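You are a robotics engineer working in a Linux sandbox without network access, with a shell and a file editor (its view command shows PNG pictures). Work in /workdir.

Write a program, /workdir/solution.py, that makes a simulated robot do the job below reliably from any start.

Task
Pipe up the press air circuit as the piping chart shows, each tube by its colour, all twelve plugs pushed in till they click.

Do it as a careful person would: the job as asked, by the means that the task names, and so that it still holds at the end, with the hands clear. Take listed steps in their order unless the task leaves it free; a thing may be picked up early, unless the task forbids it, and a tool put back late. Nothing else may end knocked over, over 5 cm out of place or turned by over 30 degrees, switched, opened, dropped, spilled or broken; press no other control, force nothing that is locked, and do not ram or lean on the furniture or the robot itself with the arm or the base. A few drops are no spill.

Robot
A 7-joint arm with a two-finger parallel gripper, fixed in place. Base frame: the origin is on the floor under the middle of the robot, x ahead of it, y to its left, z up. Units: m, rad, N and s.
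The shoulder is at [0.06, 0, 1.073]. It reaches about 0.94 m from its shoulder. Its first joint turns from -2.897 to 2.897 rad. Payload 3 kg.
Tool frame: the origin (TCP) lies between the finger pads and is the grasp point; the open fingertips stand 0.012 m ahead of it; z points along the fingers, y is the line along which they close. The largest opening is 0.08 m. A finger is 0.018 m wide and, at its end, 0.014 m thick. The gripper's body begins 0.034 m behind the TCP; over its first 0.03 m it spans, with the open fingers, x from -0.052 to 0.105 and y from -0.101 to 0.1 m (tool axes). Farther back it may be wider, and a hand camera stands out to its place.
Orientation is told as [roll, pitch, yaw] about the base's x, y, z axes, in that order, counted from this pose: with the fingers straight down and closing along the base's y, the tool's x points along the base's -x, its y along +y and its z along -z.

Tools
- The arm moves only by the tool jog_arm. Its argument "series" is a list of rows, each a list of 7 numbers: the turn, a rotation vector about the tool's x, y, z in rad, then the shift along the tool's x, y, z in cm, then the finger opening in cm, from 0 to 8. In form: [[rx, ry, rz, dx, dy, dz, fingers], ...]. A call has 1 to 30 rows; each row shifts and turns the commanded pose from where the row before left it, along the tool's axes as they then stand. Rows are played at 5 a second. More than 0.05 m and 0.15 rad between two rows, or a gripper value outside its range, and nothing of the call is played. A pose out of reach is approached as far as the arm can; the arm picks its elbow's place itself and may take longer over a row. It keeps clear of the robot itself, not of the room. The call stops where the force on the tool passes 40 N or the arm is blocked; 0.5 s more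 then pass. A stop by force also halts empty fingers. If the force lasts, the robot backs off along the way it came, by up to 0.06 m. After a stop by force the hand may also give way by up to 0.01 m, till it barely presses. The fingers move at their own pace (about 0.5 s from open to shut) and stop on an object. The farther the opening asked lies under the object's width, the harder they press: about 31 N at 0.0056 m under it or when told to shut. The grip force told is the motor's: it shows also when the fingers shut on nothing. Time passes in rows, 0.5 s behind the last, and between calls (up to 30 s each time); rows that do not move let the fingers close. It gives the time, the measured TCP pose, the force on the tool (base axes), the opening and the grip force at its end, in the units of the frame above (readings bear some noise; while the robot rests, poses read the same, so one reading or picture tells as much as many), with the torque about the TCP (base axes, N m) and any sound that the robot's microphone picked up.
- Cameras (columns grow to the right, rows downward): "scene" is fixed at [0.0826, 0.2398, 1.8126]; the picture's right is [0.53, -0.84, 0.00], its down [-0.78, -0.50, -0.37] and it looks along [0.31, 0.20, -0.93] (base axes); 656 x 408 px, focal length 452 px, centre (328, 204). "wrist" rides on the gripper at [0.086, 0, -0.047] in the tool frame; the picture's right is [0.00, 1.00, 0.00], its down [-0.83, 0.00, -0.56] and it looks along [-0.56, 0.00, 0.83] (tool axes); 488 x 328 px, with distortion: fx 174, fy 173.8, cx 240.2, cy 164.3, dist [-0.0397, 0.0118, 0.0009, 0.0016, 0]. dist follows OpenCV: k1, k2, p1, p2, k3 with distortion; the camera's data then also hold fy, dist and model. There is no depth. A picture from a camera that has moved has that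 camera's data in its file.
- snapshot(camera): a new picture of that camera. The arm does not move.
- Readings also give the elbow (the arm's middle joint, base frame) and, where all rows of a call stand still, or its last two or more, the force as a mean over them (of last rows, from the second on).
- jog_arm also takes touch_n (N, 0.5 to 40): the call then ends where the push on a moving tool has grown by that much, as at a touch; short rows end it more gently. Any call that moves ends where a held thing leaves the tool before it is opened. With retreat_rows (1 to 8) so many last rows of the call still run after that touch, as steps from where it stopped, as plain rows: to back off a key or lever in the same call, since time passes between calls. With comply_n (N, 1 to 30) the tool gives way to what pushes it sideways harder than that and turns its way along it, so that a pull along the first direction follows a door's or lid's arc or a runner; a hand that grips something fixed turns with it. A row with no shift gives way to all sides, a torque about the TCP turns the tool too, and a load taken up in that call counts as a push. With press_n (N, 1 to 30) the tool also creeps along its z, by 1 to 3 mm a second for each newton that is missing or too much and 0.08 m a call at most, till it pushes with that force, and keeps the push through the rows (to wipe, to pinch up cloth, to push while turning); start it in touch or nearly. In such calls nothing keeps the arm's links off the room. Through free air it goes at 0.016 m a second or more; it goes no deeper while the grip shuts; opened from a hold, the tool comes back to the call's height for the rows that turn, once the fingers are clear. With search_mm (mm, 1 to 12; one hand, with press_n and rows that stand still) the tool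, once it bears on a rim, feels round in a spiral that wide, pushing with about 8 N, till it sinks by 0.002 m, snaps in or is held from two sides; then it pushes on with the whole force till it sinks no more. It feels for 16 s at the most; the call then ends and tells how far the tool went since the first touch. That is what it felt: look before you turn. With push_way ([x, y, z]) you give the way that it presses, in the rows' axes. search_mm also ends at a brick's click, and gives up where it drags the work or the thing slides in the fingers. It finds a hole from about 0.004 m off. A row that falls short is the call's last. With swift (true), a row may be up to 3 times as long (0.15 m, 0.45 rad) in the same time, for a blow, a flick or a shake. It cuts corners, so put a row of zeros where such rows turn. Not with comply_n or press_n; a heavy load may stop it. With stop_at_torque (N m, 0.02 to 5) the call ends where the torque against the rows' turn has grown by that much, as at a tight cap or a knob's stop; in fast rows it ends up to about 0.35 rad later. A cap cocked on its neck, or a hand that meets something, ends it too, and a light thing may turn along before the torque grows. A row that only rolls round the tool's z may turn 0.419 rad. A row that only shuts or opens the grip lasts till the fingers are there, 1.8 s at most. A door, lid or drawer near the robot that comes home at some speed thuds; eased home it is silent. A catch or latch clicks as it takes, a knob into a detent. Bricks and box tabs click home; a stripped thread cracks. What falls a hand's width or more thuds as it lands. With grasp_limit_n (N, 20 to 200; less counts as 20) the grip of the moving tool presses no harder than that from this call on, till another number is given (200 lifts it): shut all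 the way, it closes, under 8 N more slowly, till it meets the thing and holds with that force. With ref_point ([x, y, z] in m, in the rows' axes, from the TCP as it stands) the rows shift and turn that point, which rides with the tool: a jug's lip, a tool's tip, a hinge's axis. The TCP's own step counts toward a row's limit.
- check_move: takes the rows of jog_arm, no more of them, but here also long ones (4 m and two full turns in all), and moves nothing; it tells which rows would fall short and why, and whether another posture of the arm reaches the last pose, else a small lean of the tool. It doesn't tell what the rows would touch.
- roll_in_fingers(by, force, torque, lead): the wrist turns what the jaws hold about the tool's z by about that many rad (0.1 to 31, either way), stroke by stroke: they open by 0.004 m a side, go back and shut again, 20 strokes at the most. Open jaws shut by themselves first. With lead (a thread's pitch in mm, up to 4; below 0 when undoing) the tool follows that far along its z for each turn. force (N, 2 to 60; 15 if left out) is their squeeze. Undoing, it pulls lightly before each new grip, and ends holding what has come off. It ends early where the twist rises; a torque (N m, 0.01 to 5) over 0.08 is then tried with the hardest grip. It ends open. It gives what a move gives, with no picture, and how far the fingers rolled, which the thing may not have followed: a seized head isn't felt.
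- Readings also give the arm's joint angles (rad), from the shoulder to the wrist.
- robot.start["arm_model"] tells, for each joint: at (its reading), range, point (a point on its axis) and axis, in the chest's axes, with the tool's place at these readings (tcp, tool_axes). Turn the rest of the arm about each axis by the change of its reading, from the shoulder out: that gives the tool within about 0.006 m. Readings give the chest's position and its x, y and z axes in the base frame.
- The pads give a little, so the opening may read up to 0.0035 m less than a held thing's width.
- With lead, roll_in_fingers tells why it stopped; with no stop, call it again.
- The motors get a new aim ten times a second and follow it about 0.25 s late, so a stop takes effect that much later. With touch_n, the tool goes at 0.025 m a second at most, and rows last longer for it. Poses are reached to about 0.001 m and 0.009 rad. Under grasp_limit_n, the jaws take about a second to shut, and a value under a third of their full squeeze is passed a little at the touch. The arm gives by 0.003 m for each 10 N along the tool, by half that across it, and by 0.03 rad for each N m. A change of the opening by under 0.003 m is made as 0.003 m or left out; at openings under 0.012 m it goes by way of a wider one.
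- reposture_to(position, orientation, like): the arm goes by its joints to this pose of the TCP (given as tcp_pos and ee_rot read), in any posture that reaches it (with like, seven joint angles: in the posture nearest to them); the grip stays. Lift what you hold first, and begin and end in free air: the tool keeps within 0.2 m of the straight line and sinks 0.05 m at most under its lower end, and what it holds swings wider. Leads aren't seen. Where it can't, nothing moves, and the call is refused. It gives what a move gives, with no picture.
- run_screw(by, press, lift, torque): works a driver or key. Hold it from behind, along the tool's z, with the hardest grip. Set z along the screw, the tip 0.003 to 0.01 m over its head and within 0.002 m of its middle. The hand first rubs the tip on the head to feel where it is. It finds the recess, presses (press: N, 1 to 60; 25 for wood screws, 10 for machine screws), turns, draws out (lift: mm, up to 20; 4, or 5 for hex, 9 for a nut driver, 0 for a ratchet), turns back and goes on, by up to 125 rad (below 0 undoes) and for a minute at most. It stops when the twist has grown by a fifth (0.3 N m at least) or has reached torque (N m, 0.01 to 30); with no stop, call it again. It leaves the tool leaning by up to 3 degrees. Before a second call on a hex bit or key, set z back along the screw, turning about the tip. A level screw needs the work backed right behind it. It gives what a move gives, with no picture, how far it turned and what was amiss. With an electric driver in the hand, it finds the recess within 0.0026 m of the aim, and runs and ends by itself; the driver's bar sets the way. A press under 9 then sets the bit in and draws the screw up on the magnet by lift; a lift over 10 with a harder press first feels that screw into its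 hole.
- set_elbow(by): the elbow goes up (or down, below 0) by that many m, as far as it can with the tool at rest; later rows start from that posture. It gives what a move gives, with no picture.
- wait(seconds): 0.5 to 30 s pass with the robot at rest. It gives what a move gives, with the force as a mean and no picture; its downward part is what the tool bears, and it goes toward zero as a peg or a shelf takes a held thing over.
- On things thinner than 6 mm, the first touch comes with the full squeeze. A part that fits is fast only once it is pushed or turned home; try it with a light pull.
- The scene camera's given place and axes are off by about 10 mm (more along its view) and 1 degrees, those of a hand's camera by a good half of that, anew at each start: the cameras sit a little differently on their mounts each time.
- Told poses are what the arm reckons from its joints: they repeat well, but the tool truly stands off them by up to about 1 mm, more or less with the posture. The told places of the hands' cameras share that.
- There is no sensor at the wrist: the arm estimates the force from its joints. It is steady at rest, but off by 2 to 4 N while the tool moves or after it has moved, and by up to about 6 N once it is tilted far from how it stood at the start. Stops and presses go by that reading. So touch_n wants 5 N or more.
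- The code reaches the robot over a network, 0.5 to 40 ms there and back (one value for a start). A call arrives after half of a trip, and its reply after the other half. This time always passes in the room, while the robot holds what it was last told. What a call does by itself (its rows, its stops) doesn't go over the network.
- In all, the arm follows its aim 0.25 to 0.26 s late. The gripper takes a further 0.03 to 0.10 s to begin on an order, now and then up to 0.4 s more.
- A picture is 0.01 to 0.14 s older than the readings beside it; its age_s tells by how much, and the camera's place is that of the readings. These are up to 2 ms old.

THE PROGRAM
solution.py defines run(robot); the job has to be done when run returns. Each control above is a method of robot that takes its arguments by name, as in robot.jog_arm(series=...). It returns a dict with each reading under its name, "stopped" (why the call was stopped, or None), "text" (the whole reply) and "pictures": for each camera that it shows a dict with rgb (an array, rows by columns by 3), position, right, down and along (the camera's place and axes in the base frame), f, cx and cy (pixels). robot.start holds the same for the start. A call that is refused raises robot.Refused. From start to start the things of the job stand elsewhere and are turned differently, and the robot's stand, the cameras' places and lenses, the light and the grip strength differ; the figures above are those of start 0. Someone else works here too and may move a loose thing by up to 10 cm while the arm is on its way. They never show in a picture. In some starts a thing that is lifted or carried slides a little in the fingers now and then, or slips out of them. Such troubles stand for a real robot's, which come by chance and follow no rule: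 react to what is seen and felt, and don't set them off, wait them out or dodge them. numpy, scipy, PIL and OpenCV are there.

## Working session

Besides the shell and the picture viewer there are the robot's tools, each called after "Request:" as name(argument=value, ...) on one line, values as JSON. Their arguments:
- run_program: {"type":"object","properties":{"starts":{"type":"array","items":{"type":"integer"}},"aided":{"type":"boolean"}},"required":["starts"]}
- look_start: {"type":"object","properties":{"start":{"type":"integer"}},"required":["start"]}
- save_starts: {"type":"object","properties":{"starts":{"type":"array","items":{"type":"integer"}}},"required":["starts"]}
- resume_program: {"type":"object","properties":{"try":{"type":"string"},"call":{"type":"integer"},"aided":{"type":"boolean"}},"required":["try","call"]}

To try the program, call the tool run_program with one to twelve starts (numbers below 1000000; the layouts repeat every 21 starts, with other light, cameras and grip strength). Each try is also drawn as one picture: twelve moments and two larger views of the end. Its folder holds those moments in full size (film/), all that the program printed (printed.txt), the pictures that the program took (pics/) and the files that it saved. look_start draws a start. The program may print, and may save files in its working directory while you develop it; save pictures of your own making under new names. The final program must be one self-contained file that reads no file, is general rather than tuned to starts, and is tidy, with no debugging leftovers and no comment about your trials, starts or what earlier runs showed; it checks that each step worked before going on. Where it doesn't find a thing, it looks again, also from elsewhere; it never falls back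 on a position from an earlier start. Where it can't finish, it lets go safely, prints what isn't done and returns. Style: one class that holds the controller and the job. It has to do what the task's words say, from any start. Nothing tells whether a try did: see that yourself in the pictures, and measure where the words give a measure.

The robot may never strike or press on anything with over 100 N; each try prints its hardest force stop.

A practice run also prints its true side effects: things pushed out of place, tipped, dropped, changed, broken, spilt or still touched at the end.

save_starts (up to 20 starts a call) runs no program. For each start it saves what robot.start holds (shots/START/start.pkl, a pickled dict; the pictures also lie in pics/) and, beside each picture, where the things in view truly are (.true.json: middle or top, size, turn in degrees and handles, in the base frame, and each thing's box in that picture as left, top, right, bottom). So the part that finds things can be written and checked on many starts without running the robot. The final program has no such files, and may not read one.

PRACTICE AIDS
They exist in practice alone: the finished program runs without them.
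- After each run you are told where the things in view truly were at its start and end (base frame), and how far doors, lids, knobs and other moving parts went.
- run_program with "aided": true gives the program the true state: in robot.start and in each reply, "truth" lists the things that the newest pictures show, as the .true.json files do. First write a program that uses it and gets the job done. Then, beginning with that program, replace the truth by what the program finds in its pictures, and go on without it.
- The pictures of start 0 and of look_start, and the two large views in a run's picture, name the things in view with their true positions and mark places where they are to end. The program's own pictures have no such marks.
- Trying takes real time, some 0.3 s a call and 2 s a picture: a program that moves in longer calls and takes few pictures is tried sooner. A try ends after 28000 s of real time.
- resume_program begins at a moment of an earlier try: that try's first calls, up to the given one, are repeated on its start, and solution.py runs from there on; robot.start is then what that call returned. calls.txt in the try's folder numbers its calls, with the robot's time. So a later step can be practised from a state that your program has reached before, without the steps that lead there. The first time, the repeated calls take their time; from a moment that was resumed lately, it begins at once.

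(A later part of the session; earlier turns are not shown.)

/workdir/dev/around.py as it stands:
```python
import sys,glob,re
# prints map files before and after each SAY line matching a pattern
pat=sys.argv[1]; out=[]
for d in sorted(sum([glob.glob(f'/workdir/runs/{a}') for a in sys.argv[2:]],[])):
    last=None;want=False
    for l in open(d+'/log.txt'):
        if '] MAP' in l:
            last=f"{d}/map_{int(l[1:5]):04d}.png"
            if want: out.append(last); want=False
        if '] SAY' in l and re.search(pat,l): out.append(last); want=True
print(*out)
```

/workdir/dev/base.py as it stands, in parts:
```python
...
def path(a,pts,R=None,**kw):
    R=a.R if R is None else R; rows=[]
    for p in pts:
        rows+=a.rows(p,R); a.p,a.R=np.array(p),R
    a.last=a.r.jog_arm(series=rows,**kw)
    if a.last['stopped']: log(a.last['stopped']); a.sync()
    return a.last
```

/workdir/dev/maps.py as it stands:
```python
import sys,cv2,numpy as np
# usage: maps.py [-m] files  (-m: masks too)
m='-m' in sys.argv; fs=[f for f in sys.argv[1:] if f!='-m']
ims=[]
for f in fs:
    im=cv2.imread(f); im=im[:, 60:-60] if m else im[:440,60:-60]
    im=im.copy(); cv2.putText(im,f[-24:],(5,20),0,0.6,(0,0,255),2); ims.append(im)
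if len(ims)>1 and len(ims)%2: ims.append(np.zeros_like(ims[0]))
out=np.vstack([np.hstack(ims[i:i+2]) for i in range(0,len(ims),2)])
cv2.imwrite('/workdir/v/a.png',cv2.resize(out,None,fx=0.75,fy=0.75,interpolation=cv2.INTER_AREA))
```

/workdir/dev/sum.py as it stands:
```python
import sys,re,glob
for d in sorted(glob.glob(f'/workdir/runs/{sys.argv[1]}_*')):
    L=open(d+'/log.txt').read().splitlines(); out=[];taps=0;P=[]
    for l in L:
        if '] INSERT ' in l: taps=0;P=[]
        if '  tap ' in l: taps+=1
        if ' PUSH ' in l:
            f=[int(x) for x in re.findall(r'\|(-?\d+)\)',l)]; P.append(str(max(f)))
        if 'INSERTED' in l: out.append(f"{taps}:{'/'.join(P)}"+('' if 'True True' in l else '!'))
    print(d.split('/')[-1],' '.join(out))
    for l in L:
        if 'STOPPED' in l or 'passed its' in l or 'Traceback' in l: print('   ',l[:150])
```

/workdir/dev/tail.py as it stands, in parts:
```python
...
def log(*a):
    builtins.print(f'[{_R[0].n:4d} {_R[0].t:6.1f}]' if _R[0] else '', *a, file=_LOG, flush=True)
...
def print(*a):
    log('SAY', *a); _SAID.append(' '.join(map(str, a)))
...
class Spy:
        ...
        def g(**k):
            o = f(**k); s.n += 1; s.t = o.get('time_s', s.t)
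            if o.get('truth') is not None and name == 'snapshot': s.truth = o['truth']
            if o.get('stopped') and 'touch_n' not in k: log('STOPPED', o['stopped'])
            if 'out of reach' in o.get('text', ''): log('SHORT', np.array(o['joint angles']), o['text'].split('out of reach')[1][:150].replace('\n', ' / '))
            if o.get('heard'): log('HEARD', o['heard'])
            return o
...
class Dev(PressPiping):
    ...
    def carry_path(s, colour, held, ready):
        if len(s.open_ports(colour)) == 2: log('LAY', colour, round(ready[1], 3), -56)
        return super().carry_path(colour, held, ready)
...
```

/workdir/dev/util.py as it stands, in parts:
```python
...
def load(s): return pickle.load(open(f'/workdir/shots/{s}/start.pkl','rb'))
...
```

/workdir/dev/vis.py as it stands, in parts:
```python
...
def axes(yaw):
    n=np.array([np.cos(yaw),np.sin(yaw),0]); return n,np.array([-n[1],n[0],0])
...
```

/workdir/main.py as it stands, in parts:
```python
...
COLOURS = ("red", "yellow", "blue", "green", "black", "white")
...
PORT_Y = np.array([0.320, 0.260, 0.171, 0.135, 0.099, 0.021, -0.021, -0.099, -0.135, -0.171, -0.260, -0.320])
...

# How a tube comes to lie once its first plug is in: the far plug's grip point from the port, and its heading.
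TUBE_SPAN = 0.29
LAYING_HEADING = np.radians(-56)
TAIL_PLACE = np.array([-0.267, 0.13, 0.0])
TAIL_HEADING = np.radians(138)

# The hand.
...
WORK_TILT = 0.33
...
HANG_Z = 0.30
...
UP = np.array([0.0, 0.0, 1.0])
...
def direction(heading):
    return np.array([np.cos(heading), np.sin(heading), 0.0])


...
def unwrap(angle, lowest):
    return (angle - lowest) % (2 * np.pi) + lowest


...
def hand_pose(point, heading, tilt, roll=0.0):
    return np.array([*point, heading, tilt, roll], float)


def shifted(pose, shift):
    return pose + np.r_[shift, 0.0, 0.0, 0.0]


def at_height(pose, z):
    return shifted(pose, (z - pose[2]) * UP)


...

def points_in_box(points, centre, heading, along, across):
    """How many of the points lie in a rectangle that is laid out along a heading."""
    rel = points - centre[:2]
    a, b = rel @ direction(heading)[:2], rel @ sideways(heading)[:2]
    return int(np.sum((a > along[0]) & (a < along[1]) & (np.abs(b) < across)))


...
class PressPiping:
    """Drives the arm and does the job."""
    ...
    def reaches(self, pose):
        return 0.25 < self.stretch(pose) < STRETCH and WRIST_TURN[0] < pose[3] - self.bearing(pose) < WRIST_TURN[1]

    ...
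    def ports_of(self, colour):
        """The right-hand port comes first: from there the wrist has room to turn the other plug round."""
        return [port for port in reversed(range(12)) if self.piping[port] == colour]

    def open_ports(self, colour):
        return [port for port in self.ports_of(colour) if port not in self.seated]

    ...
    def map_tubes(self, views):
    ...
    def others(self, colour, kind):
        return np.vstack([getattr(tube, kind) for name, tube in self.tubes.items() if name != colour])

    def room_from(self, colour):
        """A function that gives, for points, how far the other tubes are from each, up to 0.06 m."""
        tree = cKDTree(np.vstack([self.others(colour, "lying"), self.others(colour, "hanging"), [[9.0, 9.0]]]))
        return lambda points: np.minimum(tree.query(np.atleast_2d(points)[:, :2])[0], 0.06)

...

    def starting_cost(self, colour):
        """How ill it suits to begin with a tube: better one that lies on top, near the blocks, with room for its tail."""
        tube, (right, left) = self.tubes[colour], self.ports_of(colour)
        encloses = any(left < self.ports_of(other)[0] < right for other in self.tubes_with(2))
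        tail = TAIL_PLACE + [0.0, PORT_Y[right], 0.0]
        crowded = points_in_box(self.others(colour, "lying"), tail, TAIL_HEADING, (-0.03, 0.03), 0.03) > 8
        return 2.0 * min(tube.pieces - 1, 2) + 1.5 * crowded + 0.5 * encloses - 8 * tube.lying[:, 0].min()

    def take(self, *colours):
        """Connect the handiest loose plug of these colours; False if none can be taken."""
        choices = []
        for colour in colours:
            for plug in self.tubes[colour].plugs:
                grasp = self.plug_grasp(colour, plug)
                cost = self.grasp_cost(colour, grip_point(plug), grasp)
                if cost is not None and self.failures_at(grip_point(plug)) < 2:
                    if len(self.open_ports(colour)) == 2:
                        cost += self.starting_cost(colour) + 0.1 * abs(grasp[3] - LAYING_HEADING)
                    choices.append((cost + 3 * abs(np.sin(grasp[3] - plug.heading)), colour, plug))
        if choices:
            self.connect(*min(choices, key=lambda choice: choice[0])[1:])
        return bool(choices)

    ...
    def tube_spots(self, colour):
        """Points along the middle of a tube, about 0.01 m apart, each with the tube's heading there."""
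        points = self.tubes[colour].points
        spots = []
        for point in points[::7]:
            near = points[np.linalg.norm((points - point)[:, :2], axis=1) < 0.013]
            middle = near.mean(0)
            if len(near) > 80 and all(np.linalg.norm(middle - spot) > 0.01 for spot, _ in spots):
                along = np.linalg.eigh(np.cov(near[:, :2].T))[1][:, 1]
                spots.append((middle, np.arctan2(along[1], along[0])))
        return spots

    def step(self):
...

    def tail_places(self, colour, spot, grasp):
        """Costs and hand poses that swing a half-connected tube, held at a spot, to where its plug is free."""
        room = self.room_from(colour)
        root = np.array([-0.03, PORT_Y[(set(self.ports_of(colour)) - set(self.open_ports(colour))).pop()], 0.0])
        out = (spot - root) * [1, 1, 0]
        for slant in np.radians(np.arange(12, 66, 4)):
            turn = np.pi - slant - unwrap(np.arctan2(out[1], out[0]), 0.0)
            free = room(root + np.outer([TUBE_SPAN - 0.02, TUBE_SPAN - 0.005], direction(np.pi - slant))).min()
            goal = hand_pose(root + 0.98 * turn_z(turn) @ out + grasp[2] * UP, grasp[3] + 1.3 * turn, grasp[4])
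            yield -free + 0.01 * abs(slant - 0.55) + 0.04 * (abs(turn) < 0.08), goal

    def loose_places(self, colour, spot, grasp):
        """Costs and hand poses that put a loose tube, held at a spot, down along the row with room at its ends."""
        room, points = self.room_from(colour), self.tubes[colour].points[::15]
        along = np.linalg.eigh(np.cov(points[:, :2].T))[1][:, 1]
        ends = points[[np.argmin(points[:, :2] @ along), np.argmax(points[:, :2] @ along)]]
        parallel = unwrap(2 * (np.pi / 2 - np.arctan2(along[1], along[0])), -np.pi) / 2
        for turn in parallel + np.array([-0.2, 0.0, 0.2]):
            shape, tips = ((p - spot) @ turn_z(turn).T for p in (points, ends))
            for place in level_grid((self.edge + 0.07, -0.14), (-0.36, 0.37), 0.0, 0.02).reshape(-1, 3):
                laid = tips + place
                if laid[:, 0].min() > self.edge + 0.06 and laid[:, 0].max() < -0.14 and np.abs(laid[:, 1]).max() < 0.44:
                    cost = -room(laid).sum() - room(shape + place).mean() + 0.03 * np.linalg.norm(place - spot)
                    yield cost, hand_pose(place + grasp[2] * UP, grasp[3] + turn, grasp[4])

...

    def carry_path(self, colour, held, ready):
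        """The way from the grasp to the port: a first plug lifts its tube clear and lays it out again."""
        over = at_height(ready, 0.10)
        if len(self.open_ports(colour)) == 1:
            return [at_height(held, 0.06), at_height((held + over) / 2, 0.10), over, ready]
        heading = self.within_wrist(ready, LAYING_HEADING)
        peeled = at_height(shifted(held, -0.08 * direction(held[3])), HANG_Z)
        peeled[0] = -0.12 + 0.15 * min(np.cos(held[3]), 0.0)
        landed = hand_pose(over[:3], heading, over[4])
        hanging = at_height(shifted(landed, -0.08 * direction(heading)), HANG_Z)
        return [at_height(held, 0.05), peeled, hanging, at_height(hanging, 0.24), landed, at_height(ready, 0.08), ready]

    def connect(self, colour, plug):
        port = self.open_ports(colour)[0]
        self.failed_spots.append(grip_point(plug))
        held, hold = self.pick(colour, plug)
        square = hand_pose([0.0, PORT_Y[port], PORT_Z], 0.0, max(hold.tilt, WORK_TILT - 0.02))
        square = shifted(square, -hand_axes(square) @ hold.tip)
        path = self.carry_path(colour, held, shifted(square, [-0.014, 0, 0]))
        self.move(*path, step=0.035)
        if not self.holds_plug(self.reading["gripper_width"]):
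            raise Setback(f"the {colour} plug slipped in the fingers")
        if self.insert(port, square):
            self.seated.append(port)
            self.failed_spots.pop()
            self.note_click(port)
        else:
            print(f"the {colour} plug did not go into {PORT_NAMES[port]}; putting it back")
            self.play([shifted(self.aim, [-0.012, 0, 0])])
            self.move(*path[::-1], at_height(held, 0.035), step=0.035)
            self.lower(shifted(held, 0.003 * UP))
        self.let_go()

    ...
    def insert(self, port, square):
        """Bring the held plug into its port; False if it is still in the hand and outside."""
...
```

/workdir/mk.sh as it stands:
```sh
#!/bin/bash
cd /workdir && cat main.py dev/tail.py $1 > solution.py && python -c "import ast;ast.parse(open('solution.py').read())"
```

View /workdir/v/a.png

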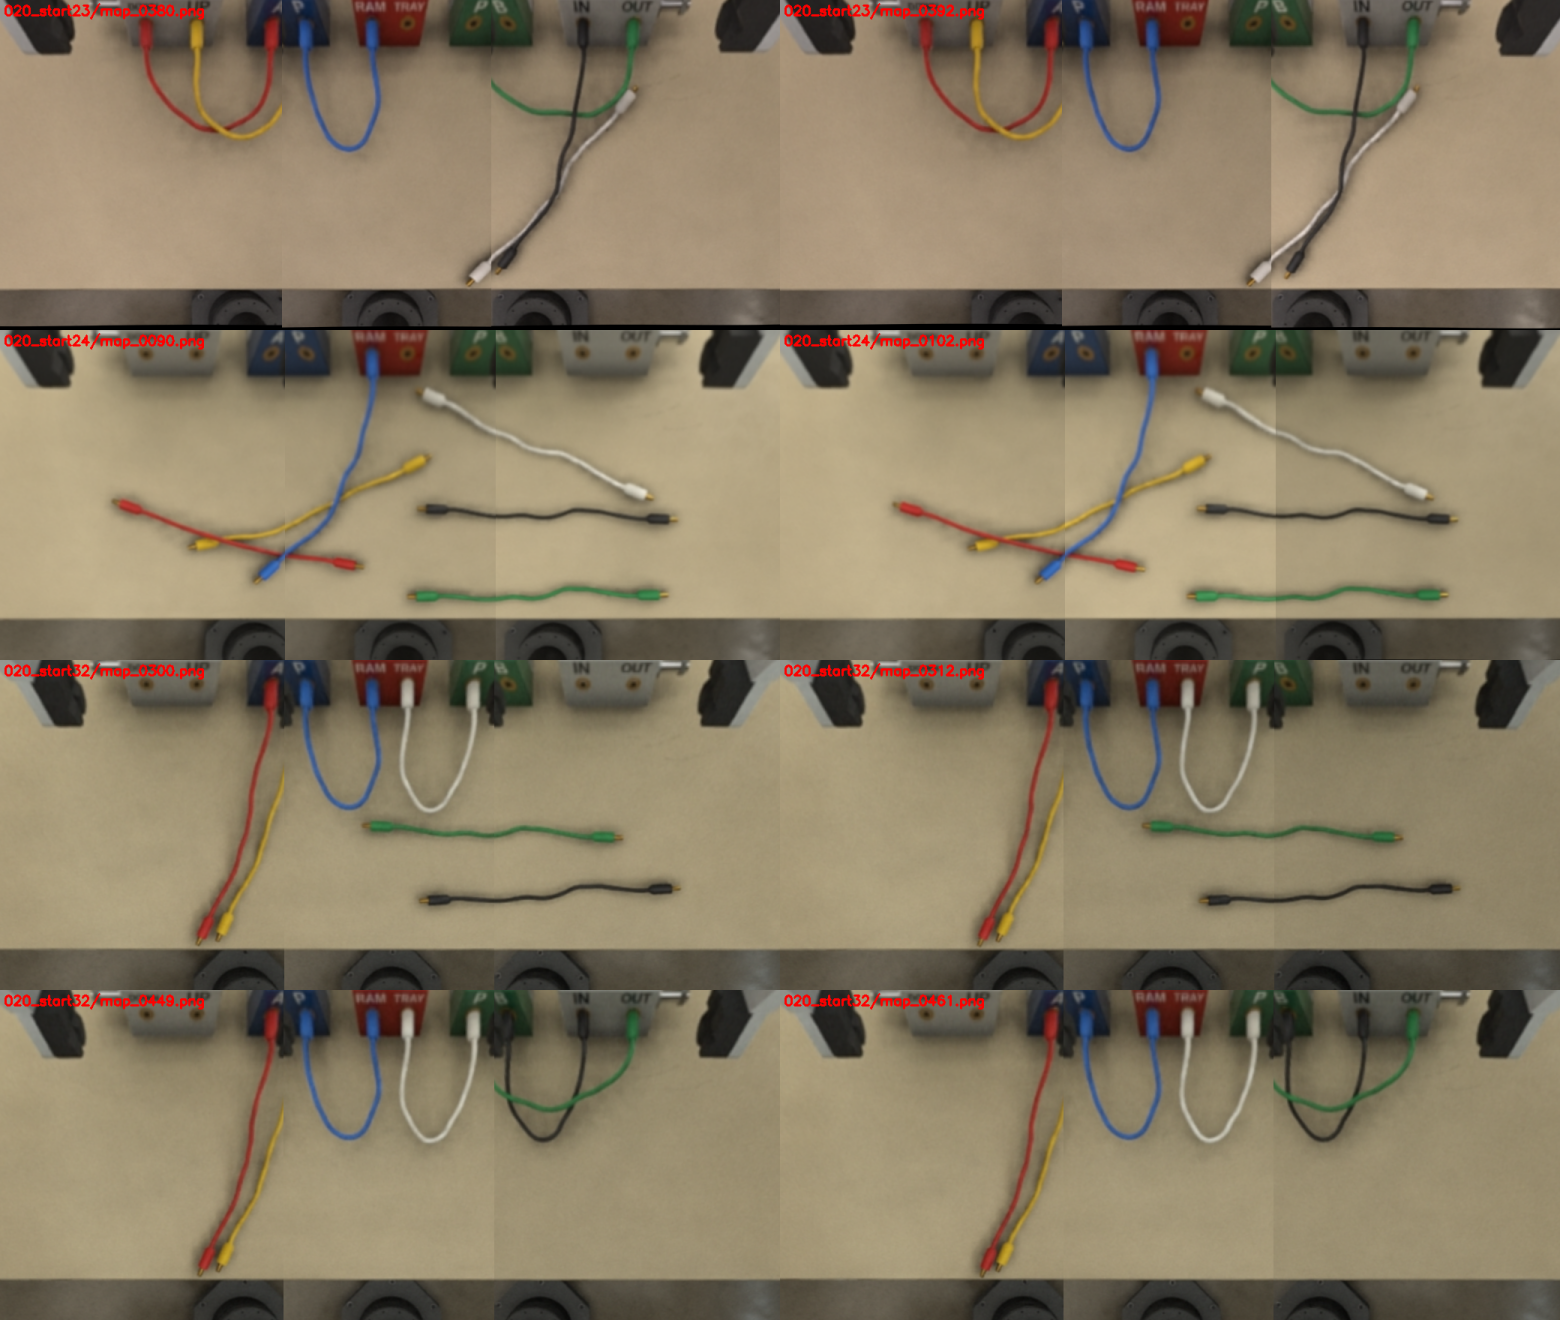

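```bash
cd /workdir && cat > dev/shifts.py <<'E'
import glob,re,sys,ast,numpy as np
PORT=dict(red=171,yellow=135,blue=21,white=-99,black=-260,green=-320)
num=lambda s:[float(x) for x in re.findall(r'-?\d+\.?\d*',s)]
for d in sorted(sum([glob.glob(f'runs/{a}_*') for a in sys.argv[1:]],[])):
    L=open(d+'/log.txt').read().split('\n'); cnt={}; last=None
    for i,l in enumerate(L):
        if '] MAP' in l: last=ast.literal_eval(l[l.index('{'):])
        m=re.search(r'SAY (\w+) plug clicked',l)
        if m: cnt[m[1]]=cnt.get(m[1],0)+1
        m=re.search(r'SAY laying the (\w+)',l)
        if m and cnt.get(m[1],0)==1 and 'LOWER' in L[i+1] and 'LOWER' in L[i+2]:
            c=m[1]; g=num(L[i+1].split('LOWER')[1].split(']')[0]); h=num(L[i+2].split('LOWER')[1].split(']')[0])
            nx=next(ast.literal_eval(q[q.index('{'):]) for q in L[i:] if '] MAP' in q)
            nxt=next(q for q in L[i+3:] if 'SAY' in q or 'MEASURE' in q)
            sl=lambda x,y: np.degrees(np.arctan2(y-PORT[c],-(x+30)))
            f=lambda t: ['slant %3.0f r %3.0f hd %3d'%(sl(*p[:2]),np.hypot(p[0]+30,p[1]-PORT[c]),p[2]) for p in t[c][1]]
            print(d[5:],'%-6s'%c,f(last),'| hold r %3.0f slant %3.0f -> %3.0f turn %3.0f|'%(np.hypot(g[0]+30,g[1]-PORT[c]),sl(*g[:2]),sl(*h[:2]),h[3]-g[3]),f(nx),nxt[14:32])
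E
python dev/shifts.py 015 016 018 019 020
```

```text
015_start4 blue   [] | hold r 151 slant  52 ->  35 turn  22| ['slant  34 r 281 hd 126'] MEASURE blue [-263
016_start1 blue   ['slant  49 r 274 hd 108'] | hold r 215 slant  41 ->  20 turn  28| ['slant  23 r 288 hd 144'] MEASURE blue [-295
016_start1 red    ['slant  48 r 271 hd 108'] | hold r 184 slant  34 ->  20 turn  19| ['slant  30 r 285 hd 138'] MEASURE red [-277.
016_start2 green  ['slant  44 r 272 hd 114'] | hold r  50 slant   4 ->  16 turn -16| ['slant  43 r 279 hd 119'] SAY laying the gre
016_start2 green  ['slant  43 r 279 hd 119'] | hold r 168 slant  36 ->  24 turn  15| ['slant  30 r 286 hd 144'] MEASURE green [-27
016_start3 green  ['slant  49 r 268 hd 114'] | hold r 144 slant  28 ->  20 turn  11| ['slant  32 r 284 hd 138'] MEASURE green [-27
016_start3 blue   ['slant  54 r 268 hd  96'] | hold r 198 slant  43 ->  16 turn  34| ['slant  22 r 292 hd 150'] SAY laying the blu
016_start3 blue   ['slant  22 r 292 hd 150'] | hold r 190 slant  15 ->  60 turn -59| ['slant  65 r 263 hd  90'] MEASURE red [-167.
016_start6 red    ['slant  45 r 274 hd 114'] | hold r 193 slant  34 ->  64 turn -39| ['slant  64 r 272 hd  96'] MEASURE red [-151.
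016_start6 green  ['slant  49 r 277 hd 114'] | hold r 218 slant  43 ->  64 turn -27| ['slant  65 r 255 hd  84'] SAY laying the gre
016_start6 green  ['slant  65 r 255 hd  84'] | hold r 207 slant  56 ->  12 turn  57| ['slant  12 r 293 hd 162'] MEASURE green [-31
018_start1 white  ['slant  54 r 272 hd  96'] | hold r 210 slant  45 ->  16 turn  37| ['slant  22 r 289 hd 150'] MEASURE white [-29
018_start1 red    ['slant  54 r 270 hd  96'] | hold r 172 slant  38 ->  20 turn  24| ['slant  27 r 289 hd 144'] SAY laying the red
018_start1 red    ['slant  27 r 289 hd 144'] | hold r 167 slant  18 ->  12 turn   8| ['slant  20 r 291 hd 150'] MEASURE red [-304.
018_start1 yellow ['slant  41 r 277 hd 119'] | hold r 219 slant  35 ->  60 turn -32| ['slant  41 r 276 hd 119'] SAY laying the yel
018_start1 yellow ['slant  41 r 276 hd 119'] | hold r 250 slant  38 ->  60 turn -28| ['slant  52 r 271 hd 108'] MEASURE yellow [-1
018_start10 black  ['slant  51 r 272 hd 102'] | hold r 194 slant  40 ->  20 turn  26| ['slant  25 r 289 hd 144'] MEASURE black [-29
018_start11 black  ['slant  57 r 273 hd  96'] | hold r  92 slant  31 ->  24 turn  10| ['slant  55 r 262 hd 102'] SAY laying the bla
018_start11 black  ['slant  55 r 262 hd 102'] | hold r  71 slant  20 ->  12 turn  10| ['slant  53 r 253 hd  96'] MEASURE green [-18
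018_start11 yellow ['slant  55 r 270 hd  96'] | hold r 159 slant  37 ->  28 turn  12| ['slant  47 r 262 hd 108'] SAY laying the yel
018_start11 yellow ['slant  47 r 262 hd 108'] | hold r 140 slant  24 ->  16 turn  10| ['slant  43 r 255 hd 102'] MEASURE blue [-155
018_start11 blue   ['slant  52 r 270 hd 108'] | hold r 194 slant  41 ->  28 turn  17| ['slant  35 r 279 hd 126'] MEASURE blue [-258
018_start11 white  ['slant  55 r 267 hd 102'] | hold r 201 slant  45 ->  32 turn  17| ['slant  38 r 280 hd 126'] MEASURE white [-25
018_start11 red    ['slant  33 r 283 hd 132'] | hold r 168 slant  22 ->  44 turn -28| ['slant  40 r 281 hd 119'] MEASURE red [-247.
018_start13 red    ['slant  50 r 270 hd 102'] | hold r 191 slant  41 ->  24 turn  22| ['slant  28 r 284 hd 138'] MEASURE red [-280.
018_start13 blue   ['slant  46 r 273 hd 114'] | hold r 221 slant  41 ->  20 turn  27| ['slant  24 r 291 hd 150'] MEASURE blue [-296
018_start9 white  ['slant  55 r 264 hd  96'] | hold r 219 slant  47 ->  24 turn  30| ['slant  29 r 287 hd 138'] MEASURE white [-28
019_start14 white  ['slant  48 r 271 hd 108'] | hold r 169 slant  33 ->  24 turn  11| ['slant  32 r 283 hd 132'] MEASURE white [-27
019_start15 black  ['slant  37 r 282 hd 126'] | hold r 217 slant  31 ->  44 turn -17| ['slant  48 r 272 hd 114'] MEASURE black [-21
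019_start17 red    ['slant  54 r 268 hd 102'] | hold r 192 slant  41 ->  24 turn  23| ['slant  32 r 284 hd 132'] MEASURE red [-271.
019_start17 yellow ['slant  53 r 272 hd  96'] | hold r 192 slant  40 ->  24 turn  21| ['slant  31 r 284 hd 138'] MEASURE yellow [-2
019_start18 white  ['slant  61 r 273 hd  96'] | hold r 181 slant  49 ->  24 turn  32| ['slant  32 r 284 hd 132'] MEASURE white [-27
019_start18 yellow ['slant  53 r 274 hd 102'] | hold r 143 slant  36 ->  28 turn  10| ['slant  50 r 262 hd 102'] SAY laying the yel
019_start18 yellow ['slant  50 r 262 hd 102'] | hold r 130 slant  25 ->  20 turn   7| ['slant  48 r 254 hd  96'] MEASURE blue [-201
019_start18 blue   ['slant  47 r 276 hd 114'] | hold r 193 slant  37 ->  28 turn  12| ['slant  35 r 282 hd 126'] MEASURE blue [-261
019_start19 blue   ['slant  48 r 273 hd 114'] | hold r 215 slant  41 ->  28 turn  17| ['slant  32 r 282 hd 132'] MEASURE blue [-270
020_start18 yellow ['slant  54 r 274 hd 102'] | hold r 181 slant  40 ->  28 turn  16| ['slant  36 r 284 hd 132'] MEASURE yellow [-2
020_start23 green  ['slant  44 r 270 hd 114'] | hold r  52 slant   3 ->  12 turn -12| ['slant  43 r 277 hd 119'] SAY laying the gre
020_start23 green  ['slant  43 r 277 hd 119'] | hold r 165 slant  35 ->  24 turn  14| ['slant  31 r 284 hd 138'] MEASURE green [-27
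020_start23 black  ['slant  59 r 261 hd  96'] | hold r 158 slant  39 ->  32 turn   9| ['slant  41 r 278 hd 119'] SAY laying the bla
020_start23 black  ['slant  41 r 278 hd 119'] | hold r 214 slant  35 ->  24 turn  14| ['slant  27 r 282 hd 138'] SAY drawing the wh
020_start24 blue   ['slant  58 r 259 hd  90'] | hold r 184 slant  42 ->  28 turn  18| ['slant  32 r 282 hd 132'] SAY laying the blu
020_start24 green  ['slant  55 r 266 hd  96'] | hold r 147 slant  35 ->  28 turn   9| ['slant  50 r 256 hd 102'] SAY laying the gre
020_start24 green  ['slant  50 r 256 hd 102'] | hold r 135 slant  23 ->  28 turn  -7| ['slant  50 r 266 hd 108'] MEASURE black [-19
020_start32 yellow ['slant  53 r 267 hd 102'] | hold r  64 slant  20 ->  12 turn  11| ['slant  49 r 255 hd  96'] SAY laying the yel
020_start32 yellow ['slant  49 r 255 hd  96'] | hold r  46 slant   7 ->  12 turn  -6| ['slant  49 r 257 hd  96'] MEASURE white [ -9
020_start32 white  ['slant  52 r 268 hd 102'] | hold r 217 slant  44 ->  32 turn  15| ['slant  36 r 281 hd 126'] MEASURE white [-25
020_start32 blue   ['slant  50 r 273 hd 102'] | hold r 203 slant  42 ->  20 turn  29| ['slant  23 r 288 hd 144'] MEASURE blue [-296
020_start32 red    ['slant  35 r 286 hd 132'] | hold r 281 slant  35 ->  16 turn  24| ['slant  16 r 290 hd 156'] SAY laying the red
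020_start32 black  ['slant  54 r 275 hd 102'] | hold r 136 slant  35 ->  28 turn   9| ['slant  37 r 282 hd 126'] MEASURE black [-25
020_start32 red    ['slant  15 r 291 hd 156'] | hold r  68 slant  11 ->  28 turn -22| ['slant  18 r 290 hd 156'] MEASURE red [-305.
020_start39 white  ['slant  59 r 254 hd  84'] | hold r 201 slant  46 ->  20 turn  34| ['slant  24 r 288 hd 150'] MEASURE white [-29
020_start39 yellow ['slant  55 r 268 hd 102'] | hold r  90 slant  27 ->  32 turn  -7| ['slant  54 r 270 hd 108'] SAY laying the yel
```

```bash
cd /workdir && cat > dev/lands.py <<'E'
import glob,re,sys,ast,numpy as np
PORT=dict(red=171,yellow=135,blue=21,white=-99,black=-260,green=-320)
num=lambda s:[float(x) for x in re.findall(r'-?\d+\.?\d*',s)]
R=[]
for d in sorted(sum([glob.glob(f'runs/{a}_*') for a in sys.argv[1:]],[])):
    L=open(d+'/log.txt').read().split('\n')
    for i,l in enumerate(L):
        m=re.search(r'LAY (\w+)',l)
        if m:
            c=m[1]; held=num(L[i-1].split('HELD')[1].split(']')[0])
            nxt=next(q for q in L[i:] if 'SAY' in q)
            if 'clicked' not in nxt: continue
            j=next(k for k in range(i,len(L)) if '] MAP' in L[k]); nx=ast.literal_eval(L[j][L[j].index('{'):])
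            if not nx[c][1]: print(d,c,'no plug');continue
            p=nx[c][1][0]
            R.append((c,np.degrees(np.arctan2(p[1]-PORT[c],-(p[0]+30))),held[3],'MEASURE '+c in L[j+1],d[5:]))
for c in PORT:
    print(c,' '.join('%d/%d%s'%(r[1],r[2],'' if r[3] else '*') for r in sorted(R,key=lambda r:r[1]) if r[0]==c))
E
python dev/lands.py 016 018 019 020; cat dev/lay.py | head -20
```

```text
red 6/73 9/107 15/-89 24/89 27/101 27/114 27/72 28/-68 28/94 28/95 28/83 29/82 29/222 29/73 30/89 30/-67 32/109 32/90 35/81* 45/82* 48/99* 49/64* 53/99* 54/62*
yellow 25/-89 26/109 26/109 27/-93 27/101 28/87 28/69 28/109 28/-81 28/80 28/110 28/81 29/81 29/113 29/76 30/81 30/-79 41/77* 52/101* 53/-83* 53/-90* 53/-83* 54/-90* 54/89*
blue 26/70 27/95 28/-84 28/109 28/97 28/95 29/-80 29/70 29/78 29/81 30/-77 30/-72 31/-100 32/-82 32/-102 34/80 46/-95* 47/87* 47/-95* 48/78* 49/89* 52/99* 53/100* 58/83*
white 27/101 28/-70 28/135 29/99 29/-113 29/-90 30/-122 30/-113 30/115 30/-106 31/-84 31/-112 32/-109 32/-110 40/-98 44/-110 48/-92* 51/-80* 53/-119* 54/120* 55/-80* 56/-111* 58/-99* 61/-98*
black 26/-99 26/-88 27/111 27/-83 27/-92 28/-91 28/95 28/90 29/101 30/85 30/85 30/109 30/101 30/-68 31/-86 31/-107 31/-73 32/-88 36/-99* 50/-61* 52/100 54/-87* 57/-87* 59/109*
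green 22/-98 23/-96 28/-96 28/-91 28/-88 28/-92 29/-91 29/-83 29/-91 30/87 30/-113 30/-87 31/-104 31/-113 31/-90 31/-110 32/-110 33/-113 43/-109* 43/-109* 48/-88* 48/-96* 50/-92* 55/-89*
import sys,re,glob,ast
R=[]
for d in sorted(sum([glob.glob(f'/workdir/runs/{a}_*') for a in sys.argv[1:]],[])):
    lay=None
    for l in open(d+'/log.txt'):
        if '] HELD' in l: held=[float(x) for x in l.split('HELD [')[1].split(']')[0].split()]
        if '] LAY' in l: lay=l.split('LAY')[1].split()
        if '] MAP' in l and lay:
            m=ast.literal_eval(l[l.index('{'):]).get(lay[0])
            if m and len(m[1])==1: p=m[1][0]; R.append((float(lay[2]),held[3],lay[0],p[0],int(p[1]-1000*float(lay[1])),p[2],d[-8:]))
            lay=None
for r in sorted(R): print(*r)
```

```bash
cd /workdir && cp main.py dev/main_020.py && python - <<'E'
s=open('main.py').read()
def rep(a,b):
    global s
    assert s.count(a)==1,(s.count(a),a)
    s=s.replace(a,b)
rep('''# How a tube comes to lie once its first plug is in: the far plug's grip point from the port, and its heading.
TUBE_SPAN = 0.29
LAYING_HEADING = np.radians(-56)
TAIL_PLACE = np.array([-0.267, 0.13, 0.0])
TAIL_HEADING = np.radians(138)
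''','''# From the back of a seated plug to the front of the sleeve at the tube's other end.
TAIL_LENGTH = 0.29
''')
rep('''def points_in_box(''','''def tail_point(port, slant, length=TAIL_LENGTH):
    """The place and heading, at some length, of a tube that curves out of a port to end at that slant to the left."""
    turn = slant * (length / TAIL_LENGTH) ** 0.6
    return np.array([-0.03, PORT_Y[port], 0.0]) + length * np.cos(0.3 * turn) * direction(np.pi - turn), np.pi - 1.5 * turn


def points_in_box(''')
rep('''    def starting_cost(self, colour):''','''    def tail_slants(self, colour, port):
        """Slants at which a tube may run out of a port, each with how ill its far plug would lie there; best first."""
        room, choices = self.room_from(colour), []
        for slant in np.radians(np.arange(12, 58, 3)):
            front, heading = tail_point(port, slant)
            if self.reaches(hand_pose(front, heading, WORK_TILT)):
                free = room(front - np.outer([0.005, 0.015, 0.03], direction(heading))).min()
                choices.append((40 * max(0.045 - free, 0.0) + 0.5 * abs(slant - 0.5), slant))
        return sorted(choices) or [(2.0, 0.5)]

    def starting_cost(self, colour):''')
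rep('''        tail = TAIL_PLACE + [0.0, PORT_Y[right], 0.0]
        crowded = points_in_box(self.others(colour, "lying"), tail, TAIL_HEADING, (-0.03, 0.03), 0.03) > 8
''','''        crowded = self.tail_slants(colour, right)[0][0]
''')
rep("0.1 * abs(grasp[3] - LAYING_HEADING)","0.1 * abs(grasp[3])")
i=s.index('    def tail_places('); j=s.index('    def loose_places(')
s=s[:i]+'''    def tail_places(self, colour, spot, grasp):
        """Costs and hand poses that swing a half-connected tube, held at a spot, to where its plug is free."""
        port = next(port for port in self.ports_of(colour) if port in self.seated)
        length = np.linalg.norm((spot - tail_point(port, 0.0, 0.0)[0])[:2])
        for cost, slant in self.tail_slants(colour, port):
            place, heading = tail_point(port, slant, length)
            goal = hand_pose(place + grasp[2] * UP, unwrap(2 * heading, 2 * grasp[3] - np.pi) / 2, grasp[4])
            yield cost + 1.5 * (np.linalg.norm((place - spot)[:2]) < 0.08 * length), goal

'''+s[j:]
rep('''            if len(near) > 80 and all(np.linalg.norm(middle - spot) > 0.01 for spot, _ in spots):
                along = np.linalg.eigh(np.cov(near[:, :2].T))[1][:, 1]
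                spots.append((middle, np.arctan2(along[1], along[0])))
''','''            if len(near) > 80 and all(np.linalg.norm(middle - spot) > 0.01 for spot, _ in spots):
                (narrow, long), axes = np.linalg.eigh(np.cov(near[:, :2].T))
                if long > 3.5 * narrow:
                    spots.append((middle, np.arctan2(axes[1, 1], axes[0, 1])))
''')
i=s.index('    def carry_path('); j=s.index('    def connect(')
s=s[:i]+'''    def carry_path(self, colour, held, ready):
        """The way from the grasp to the port.

        A first plug lifts its tube clear, sets the far plug down where it has room and pays the tube out from there.
        """
        ports, over = self.open_ports(colour), at_height(ready, 0.10)
        if len(ports) == 1:
            return [at_height(held, 0.06), at_height((held + over) / 2, 0.10), over, ready]
        peeled = at_height(shifted(held, -0.08 * direction(held[3])), HANG_Z)
        peeled[0] = -0.12 + 0.15 * min(np.cos(held[3]), 0.0)
        end = tail_point(ports[0], self.tail_slants(colour, ports[0])[0][1])[0]
        heading = np.arctan2(ready[1] - end[1], ready[0] - end[0])
        laying = [hand_pose(end + length * direction(heading) + z * UP, heading, ready[4])
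                  for length, z in ((0.11, HANG_Z), (0.11, 0.25), (0.21, 0.19))]
        return [at_height(held, 0.05), peeled, *laying, hand_pose(over[:3], heading, over[4]), at_height(ready, 0.08), ready]

'''+s[j:]
open('main.py','w').write(s)
t=open('dev/tail.py').read()
t=t.replace("log('LAY', colour, round(ready[1], 3), -56)","log('LAY', colour, round(ready[1], 3), np.array(s.tail_slants(colour, s.open_ports(colour)[0])[0]) * [1, 57.3])")
open('dev/tail.py','w').write(t)
t=open('dev/lands.py').read()
t=t.replace("held[3],'MEASURE","num(l.split('[')[-1])[1],'MEASURE")
open('dev/lands.py','w').write(t)
E
./mk.sh; cat > dev/spots.py <<'E'
import pickle,sys,glob,numpy as np
sys.path.insert(0,'.')
from main import *
import main
for f in ['runs/020_start32/survey_0300.pkl','runs/020_start23/survey_0380.pkl','runs/020_start24/survey_0090.pkl','runs/018_start10/survey_0029.pkl']:
    if not glob.glob(f): f=sorted(glob.glob(f[:-8]+'*'))[0]
    d=pickle.load(open(f,'rb')); j=PressPiping.__new__(PressPiping)
    j.origin,j.yaw,j.edge,j.seated,j.tubes=d['origin'],d['yaw'],d['edge'],d['seated'],{}
    j.piping='red yellow red yellow blue blue white white green black black green'.split()
    for v in d['views']: v.rgb=v.rgb.astype(np.float32)
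    j.map_tubes(d['views'])
    for c in COLOURS:
        if not j.open_ports(c): continue
        P=j.tubes[c].points; o=[];S=[]
        for p in P[::7]:
            near=P[np.linalg.norm((P-p)[:,:2],axis=1)<0.013]; m=near.mean(0)
            if len(near)>80 and all(np.linalg.norm(m-q)>0.01 for q in S):
                S.append(m); e=np.linalg.eigvalsh(np.cov(near[:,:2].T)); o.append(round(e[1]/e[0]))
        print(f[5:16],c,len(j.tube_spots(c)),o)
E
python dev/spots.py
```

```text
020_start32 red 27 [12, 12, 13, 13, 13, 3, 2, 3, 4, 8, 14, 15, 15, 16, 16, 16, 18, 18, 16, 17, 19, 18, 17, 18, 18, 18, 19, 18, 20, 14]
020_start32 yellow 27 [7, 13, 13, 13, 13, 1, 3, 3, 9, 18, 25, 25, 19, 20, 20, 19, 20, 21, 25, 28, 23, 21, 25, 19, 21, 20, 19, 23]
020_start32 green 21 [23, 21, 17, 17, 18, 18, 18, 17, 3, 3, 15, 7, 2, 4, 12, 17, 20, 18, 18, 20, 17, 17, 18]
020_start32 black 22 [4, 2, 21, 22, 20, 5, 17, 21, 24, 22, 20, 22, 20, 23, 2, 3, 24, 5, 24, 26, 23, 21, 18, 19, 24]
020_start23 black 27 [13, 15, 13, 13, 13, 2, 3, 4, 9, 26, 34, 30, 26, 24, 26, 31, 27, 34, 28, 28, 29, 42, 42, 44, 36, 32, 48, 46, 43]
020_start23 white 17 [7, 27, 28, 32, 41, 20, 30, 33, 32, 29, 26, 27, 22, 19, 19, 6, 4, 2, 2, 3]
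020_start24 red 23 [12, 16, 15, 14, 10, 13, 15, 22, 16, 12, 16, 19, 17, 19, 17, 9, 4, 3, 2, 3, 8, 15, 14, 13, 11]
020_start24 yellow 18 [3, 3, 18, 26, 23, 23, 22, 21, 25, 27, 26, 26, 12, 26, 26, 20, 16, 15, 6, 3, 3]
020_start24 blue 27 [13, 19, 18, 18, 18, 2, 3, 4, 14, 14, 15, 18, 17, 17, 17, 17, 18, 20, 17, 17, 18, 20, 22, 22, 23, 23, 23, 23]
020_start24 green 22 [18, 18, 3, 2, 21, 17, 16, 9, 2, 3, 18, 19, 19, 19, 18, 6, 16, 19, 15, 16, 20, 20, 19, 17]
020_start24 black 23 [28, 32, 26, 4, 3, 25, 26, 11, 2, 3, 6, 44, 24, 27, 44, 26, 26, 27, 26, 43, 42, 28, 32, 25, 22]
020_start24 white 22 [17, 21, 22, 22, 18, 13, 2, 3, 7, 15, 18, 18, 19, 19, 18, 17, 15, 14, 16, 19, 22, 21, 18, 20]
018_start10 red 25 [13, 11, 11, 12, 11, 12, 12, 11, 13, 12, 11, 12, 13, 14, 13, 13, 12, 12, 4, 4, 9, 2, 2, 3, 4, 11, 12, 14]
018_start10 yellow 21 [3, 3, 7, 21, 18, 17, 19, 21, 20, 20, 18, 17, 21, 19, 18, 16, 15, 4, 14, 15, 14, 15, 3]
018_start10 blue 21 [11, 12, 14, 14, 14, 14, 14, 12, 13, 4, 9, 3, 2, 3, 5, 14, 14, 14, 17, 16, 15, 13, 14]
018_start10 green 22 [16, 16, 14, 16, 16, 15, 16, 15, 3, 2, 16, 15, 2, 3, 7, 14, 10, 20, 15, 17, 17, 17, 15, 16]
018_start10 black 25 [3, 3, 6, 18, 19, 19, 19, 17, 20, 21, 19, 20, 19, 21, 20, 20, 20, 20, 20, 20, 18, 20, 18, 20, 18, 5, 3, 2]
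018_start10 white 21 [18, 20, 17, 3, 2, 16, 16, 6, 2, 3, 17, 19, 17, 20, 26, 5, 15, 17, 26, 17, 19, 19, 19, 18]
```

Request:
run_program(starts=[32,39,23,24])

```text
start 32: the program ran to its end; ended at 660 s after 448 calls; force stops 0; side effects: none; picture: runs/021_start32/film.png
truly, at the start (base frame, m): yellow air tube middle [0.217, 0.524, 0.744]; yellow plug middle [0.109, 0.634, 0.747], turned -137.0 degrees; yellow plug middle [0.325, 0.415, 0.747], turned 45.0 degrees; blue air tube middle [0.274, 0.685, 0.744]; blue plug middle [0.17, 0.798, 0.747], turned 46.0 degrees; blue plug middle [0.378, 0.572, 0.747], turned -139.0 degrees; red air tube middle [0.278, 0.603, 0.744]; red plug middle [0.206, 0.739, 0.747], turned 31.0 degrees; red plug middle [0.342, 0.464, 0.747], turned -157.0 degrees; green air tube middle [0.521, 0.341, 0.744]; green plug middle [0.417, 0.454, 0.747], turned 43.0 degrees; green plug middle [0.625, 0.228, 0.747], turned -138.0 degrees; black air tube middle [0.516, 0.229, 0.744]; black plug middle [0.402, 0.332, 0.747], turned 48.0 degrees; black plug middle [0.63, 0.126, 0.747], turned -133.0 degrees; white air tube middle [0.643, 0.283, 0.744]
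truly, at the end (base frame, m): yellow air tube middle [0.339, 0.639, 0.771]; yellow plug middle [0.442, 0.647, 0.776], turned 136.0 degrees; yellow plug middle [0.354, 0.736, 0.776], turned 137.0 degrees; blue air tube middle [0.442, 0.534, 0.772]; blue plug middle [0.468, 0.622, 0.775], turned 140.0 degrees; blue plug middle [0.523, 0.566, 0.776], turned 132.0 degrees; red air tube middle [0.308, 0.676, 0.767]; red plug middle [0.417, 0.673, 0.776], turned 126.0 degrees; red plug middle [0.312, 0.778, 0.776], turned 139.0 degrees; green air tube middle [0.647, 0.345, 0.772]; green plug middle [0.634, 0.456, 0.776], turned -43.0 degrees; green plug middle [0.763, 0.326, 0.776], turned -100.0 degrees; black air tube middle [0.629, 0.346, 0.766]; black plug middle [0.659, 0.431, 0.776], turned -42.0 degrees; black plug middle [0.722, 0.368, 0.776], turned -78.0 degrees; white air tube middle [0.519, 0.455, 0.766]
seated 12 calls 448 t 660 cpu 24 drawing the blue tube away from the blocks|laying the blue tube where its plugs are free|laying the red tube where its plugs are free

start 39: the program ran to its end; ended at 654 s after 446 calls; force stops 0; side effects: none; picture: runs/021_start39/film.png
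truly, at the start (base frame, m): yellow air tube middle [0.123, 0.554, 0.744]; yellow plug middle [0.015, 0.663, 0.747], turned -136.0 degrees; yellow plug middle [0.231, 0.445, 0.747], turned 45.0 degrees; blue air tube middle [0.192, 0.684, 0.744]; blue plug middle [0.059, 0.761, 0.747], turned 60.0 degrees; blue plug middle [0.325, 0.608, 0.747], turned -121.0 degrees; red air tube middle [0.323, 0.726, 0.744]; red plug middle [0.227, 0.846, 0.747], turned -142.0 degrees; red plug middle [0.418, 0.606, 0.747], turned 39.0 degrees; green air tube middle [0.607, 0.226, 0.744]; green plug middle [0.549, 0.368, 0.747], turned 23.0 degrees; green plug middle [0.664, 0.084, 0.747], turned -159.0 degrees; black air tube middle [0.51, 0.292, 0.744]; black plug middle [0.41, 0.408, 0.747], turned 41.0 degrees; black plug middle [0.61, 0.176, 0.747], turned -140.0 degrees; white air tube middle [0.563, 0.402, 0.744]
truly, at the end (base frame, m): yellow air tube middle [0.304, 0.676, 0.768]; yellow plug middle [0.407, 0.683, 0.776], turned 125.0 degrees; yellow plug middle [0.319, 0.772, 0.776], turned 138.0 degrees; blue air tube middle [0.398, 0.577, 0.771]; blue plug middle [0.487, 0.602, 0.776], turned 140.0 degrees; blue plug middle [0.432, 0.658, 0.776], turned 128.0 degrees; red air tube middle [0.273, 0.711, 0.772]; red plug middle [0.382, 0.709, 0.776], turned 135.0 degrees; red plug middle [0.276, 0.814, 0.776], turned 133.0 degrees; green air tube middle [0.612, 0.381, 0.773]; green plug middle [0.598, 0.492, 0.776], turned -37.0 degrees; green plug middle [0.728, 0.362, 0.776], turned -115.0 degrees; black air tube middle [0.595, 0.383, 0.767]; black plug middle [0.687, 0.404, 0.776], turned 132.0 degrees; black plug middle [0.624, 0.467, 0.776], turned 136.0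 degrees; white air tube middle [0.483, 0.491, 0.769]
seated 12 calls 446 t 654 cpu 24 drawing the red tube away from the blocks|drawing the red tube away from the blocks|laying the red tube where its plugs are free

start 23: the program ran to its end; ended at 661 s after 457 calls; force stops 0; side effects: none; picture: runs/021_start23/film.png
truly, at the start (base frame, m): yellow air tube middle [0.182, 0.662, 0.744]; yellow plug middle [0.038, 0.717, 0.747], turned -112.0 degrees; yellow plug middle [0.325, 0.607, 0.747], turned 69.0 degrees; blue air tube middle [0.18, 0.608, 0.746]; blue plug middle [0.12, 0.749, 0.747], turned -151.0 degrees; blue plug middle [0.241, 0.467, 0.748], turned 8.0 degrees; red air tube middle [0.222, 0.553, 0.746]; red plug middle [0.077, 0.604, 0.748], turned -104.0 degrees; red plug middle [0.365, 0.499, 0.747], turned 64.0 degrees; green air tube middle [0.45, 0.25, 0.747]; green plug middle [0.377, 0.385, 0.747], turned -148.0 degrees; green plug middle [0.522, 0.114, 0.747], turned 24.0 degrees; black air tube middle [0.428, 0.26, 0.744]; black plug middle [0.286, 0.318, 0.747], turned 65.0 degrees; black plug middle [0.574, 0.212, 0.747], turned -107.0 degrees; white air tube middle [0.533, 0.297, 0.744]
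truly, at the end (base frame, m): yellow air tube middle [0.304, 0.604, 0.772]; yellow plug middle [0.407, 0.612, 0.776], turned 132.0 degrees; yellow plug middle [0.318, 0.7, 0.776], turned 136.0 degrees; blue air tube middle [0.406, 0.497, 0.774]; blue plug middle [0.488, 0.532, 0.776], turned 138.0 degrees; blue plug middle [0.432, 0.587, 0.776], turned 133.0 degrees; red air tube middle [0.278, 0.635, 0.771]; red plug middle [0.277, 0.743, 0.776], turned 136.0 degrees; red plug middle [0.382, 0.638, 0.776], turned 132.0 degrees; green air tube middle [0.618, 0.305, 0.769]; green plug middle [0.598, 0.421, 0.776], turned 138.0 degrees; green plug middle [0.729, 0.291, 0.776], turned 133.0 degrees; black air tube middle [0.595, 0.31, 0.775]; black plug middle [0.687, 0.333, 0.776], turned 135.0 degrees; black plug middle [0.624, 0.396, 0.776], turned 135.0 degrees; white air tube middle [0.483, 0.421, 0.77]
seated 12 calls 457 t 661 cpu 21 laying the white tube where its plugs are free

start 24: the program ran to its end; ended at 662 s after 451 calls; force stops 0; side effects: none; picture: runs/021_start24/film.png
truly, at the start (base frame, m): yellow air tube middle [0.257, 0.539, 0.744]; yellow plug middle [0.116, 0.599, 0.747], turned -110.0 degrees; yellow plug middle [0.391, 0.465, 0.747], turned 56.0 degrees; blue air tube middle [0.153, 0.513, 0.744]; blue plug middle [0.057, 0.633, 0.747], turned 39.0 degrees; blue plug middle [0.248, 0.392, 0.747], turned -142.0 degrees; red air tube middle [0.193, 0.597, 0.748]; red plug middle [0.122, 0.734, 0.747], turned 25.0 degrees; red plug middle [0.265, 0.461, 0.747], turned -150.0 degrees; green air tube middle [0.404, 0.211, 0.744]; green plug middle [0.295, 0.319, 0.747], turned 46.0 degrees; green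 plug middle [0.513, 0.103, 0.747], turned -136.0 degrees; black air tube middle [0.49, 0.278, 0.744]; black plug middle [0.386, 0.391, 0.747], turned 43.0 degrees; black plug middle [0.593, 0.165, 0.747], turned -138.0 degrees; white air tube middle [0.556, 0.37, 0.744]
truly, at the end (base frame, m): yellow air tube middle [0.268, 0.64, 0.772]; yellow plug middle [0.283, 0.736, 0.776], turned -45.0 degrees; yellow plug middle [0.371, 0.647, 0.776], turned 167.0 degrees; blue air tube middle [0.364, 0.542, 0.77]; blue plug middle [0.453, 0.567, 0.776], turned 134.0 degrees; blue plug middle [0.397, 0.623, 0.776], turned 134.0 degrees; red air tube middle [0.241, 0.671, 0.77]; red plug middle [0.346, 0.674, 0.776], turned -47.0 degrees; red plug middle [0.24, 0.778, 0.776], turned -44.0 degrees; green air tube middle [0.576, 0.345, 0.773]; green plug middle [0.692, 0.326, 0.776], turned 133.0 degrees; green plug middle [0.563, 0.457, 0.776], turned 136.0 degrees; black air tube middle [0.559, 0.347, 0.767]; black plug middle [0.651, 0.368, 0.776], turned 130.0 degrees; black plug middle [0.587, 0.431, 0.776], turned 138.0 degrees; white air tube middle [0.448, 0.456, 0.768]
seated 12 calls 451 t 662 cpu 24 drawing the white tube away from the blocks|laying the red tube where its plugs are free|laying the yellow tube where its plugs are free
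```

```bash
cd /workdir && python dev/lands.py 021; python dev/sum.py 021 | cut -c1-200; python dev/shifts.py 021; grep -h "SHORT\|MISS\|thud\|STOPPED" runs/021_*/log.txt | cut -c1-200; python dev/maps.py $(python dev/around.py "laying" "021_*" | tr ' ' '\n' | uniq | head -12)
```

```text
red 17/30 17/30 40/51* 42/54*
yellow 23/30 23/30 23/30 42/57*
blue 22/30 23/30 27/39 40/48*
white 15/24 16/27 18/30 23/33*
black 19/30 23/30 24/30 28/42
green 17/27 18/30 18/30 19/30
021_start23 6:25/15 2:19 2:10 2:10 2:16 2:19 2:14 2:12 2:12 2:16 2:9 2:11
021_start24 2:13 2:10 2:12 2:17 2:14 2:13 2:18 2:16 2:10 2:13 2:11 2:17
021_start32 2:11 2:25 2:12 2:20 2:12 2:11 2:11 2:17 2:16 2:12 2:17 2:18
021_start39 2:10 2:19 2:19 2:10 2:14 2:12 2:14 2:12 2:16 2:20 2:11 2:12
021_start23 white  ['slant  23 r 286 hd 144'] | hold r 225 slant  18 ->  28 turn   2| ['slant  30 r 286 hd 138'] MEASURE white [-27
021_start24 red    ['slant  43 r 274 hd 119'] | hold r 238 slant  40 ->  48 turn -12| ['slant  50 r 267 hd 108'] MEASURE red [-200.
021_start24 yellow ['slant  43 r 275 hd 119'] | hold r 245 slant  40 ->  49 turn -13| ['slant  51 r 270 hd 108'] MEASURE yellow [-1
021_start32 blue   ['slant  40 r 281 hd 119'] | hold r 224 slant  36 ->  41 turn -12| ['slant  44 r 272 hd 114'] MEASURE blue [-226
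021_start32 red    ['slant  41 r 279 hd 126'] | hold r 223 slant  36 ->  44 turn   1| ['slant  47 r 275 hd 114'] MEASURE red [-216.
```

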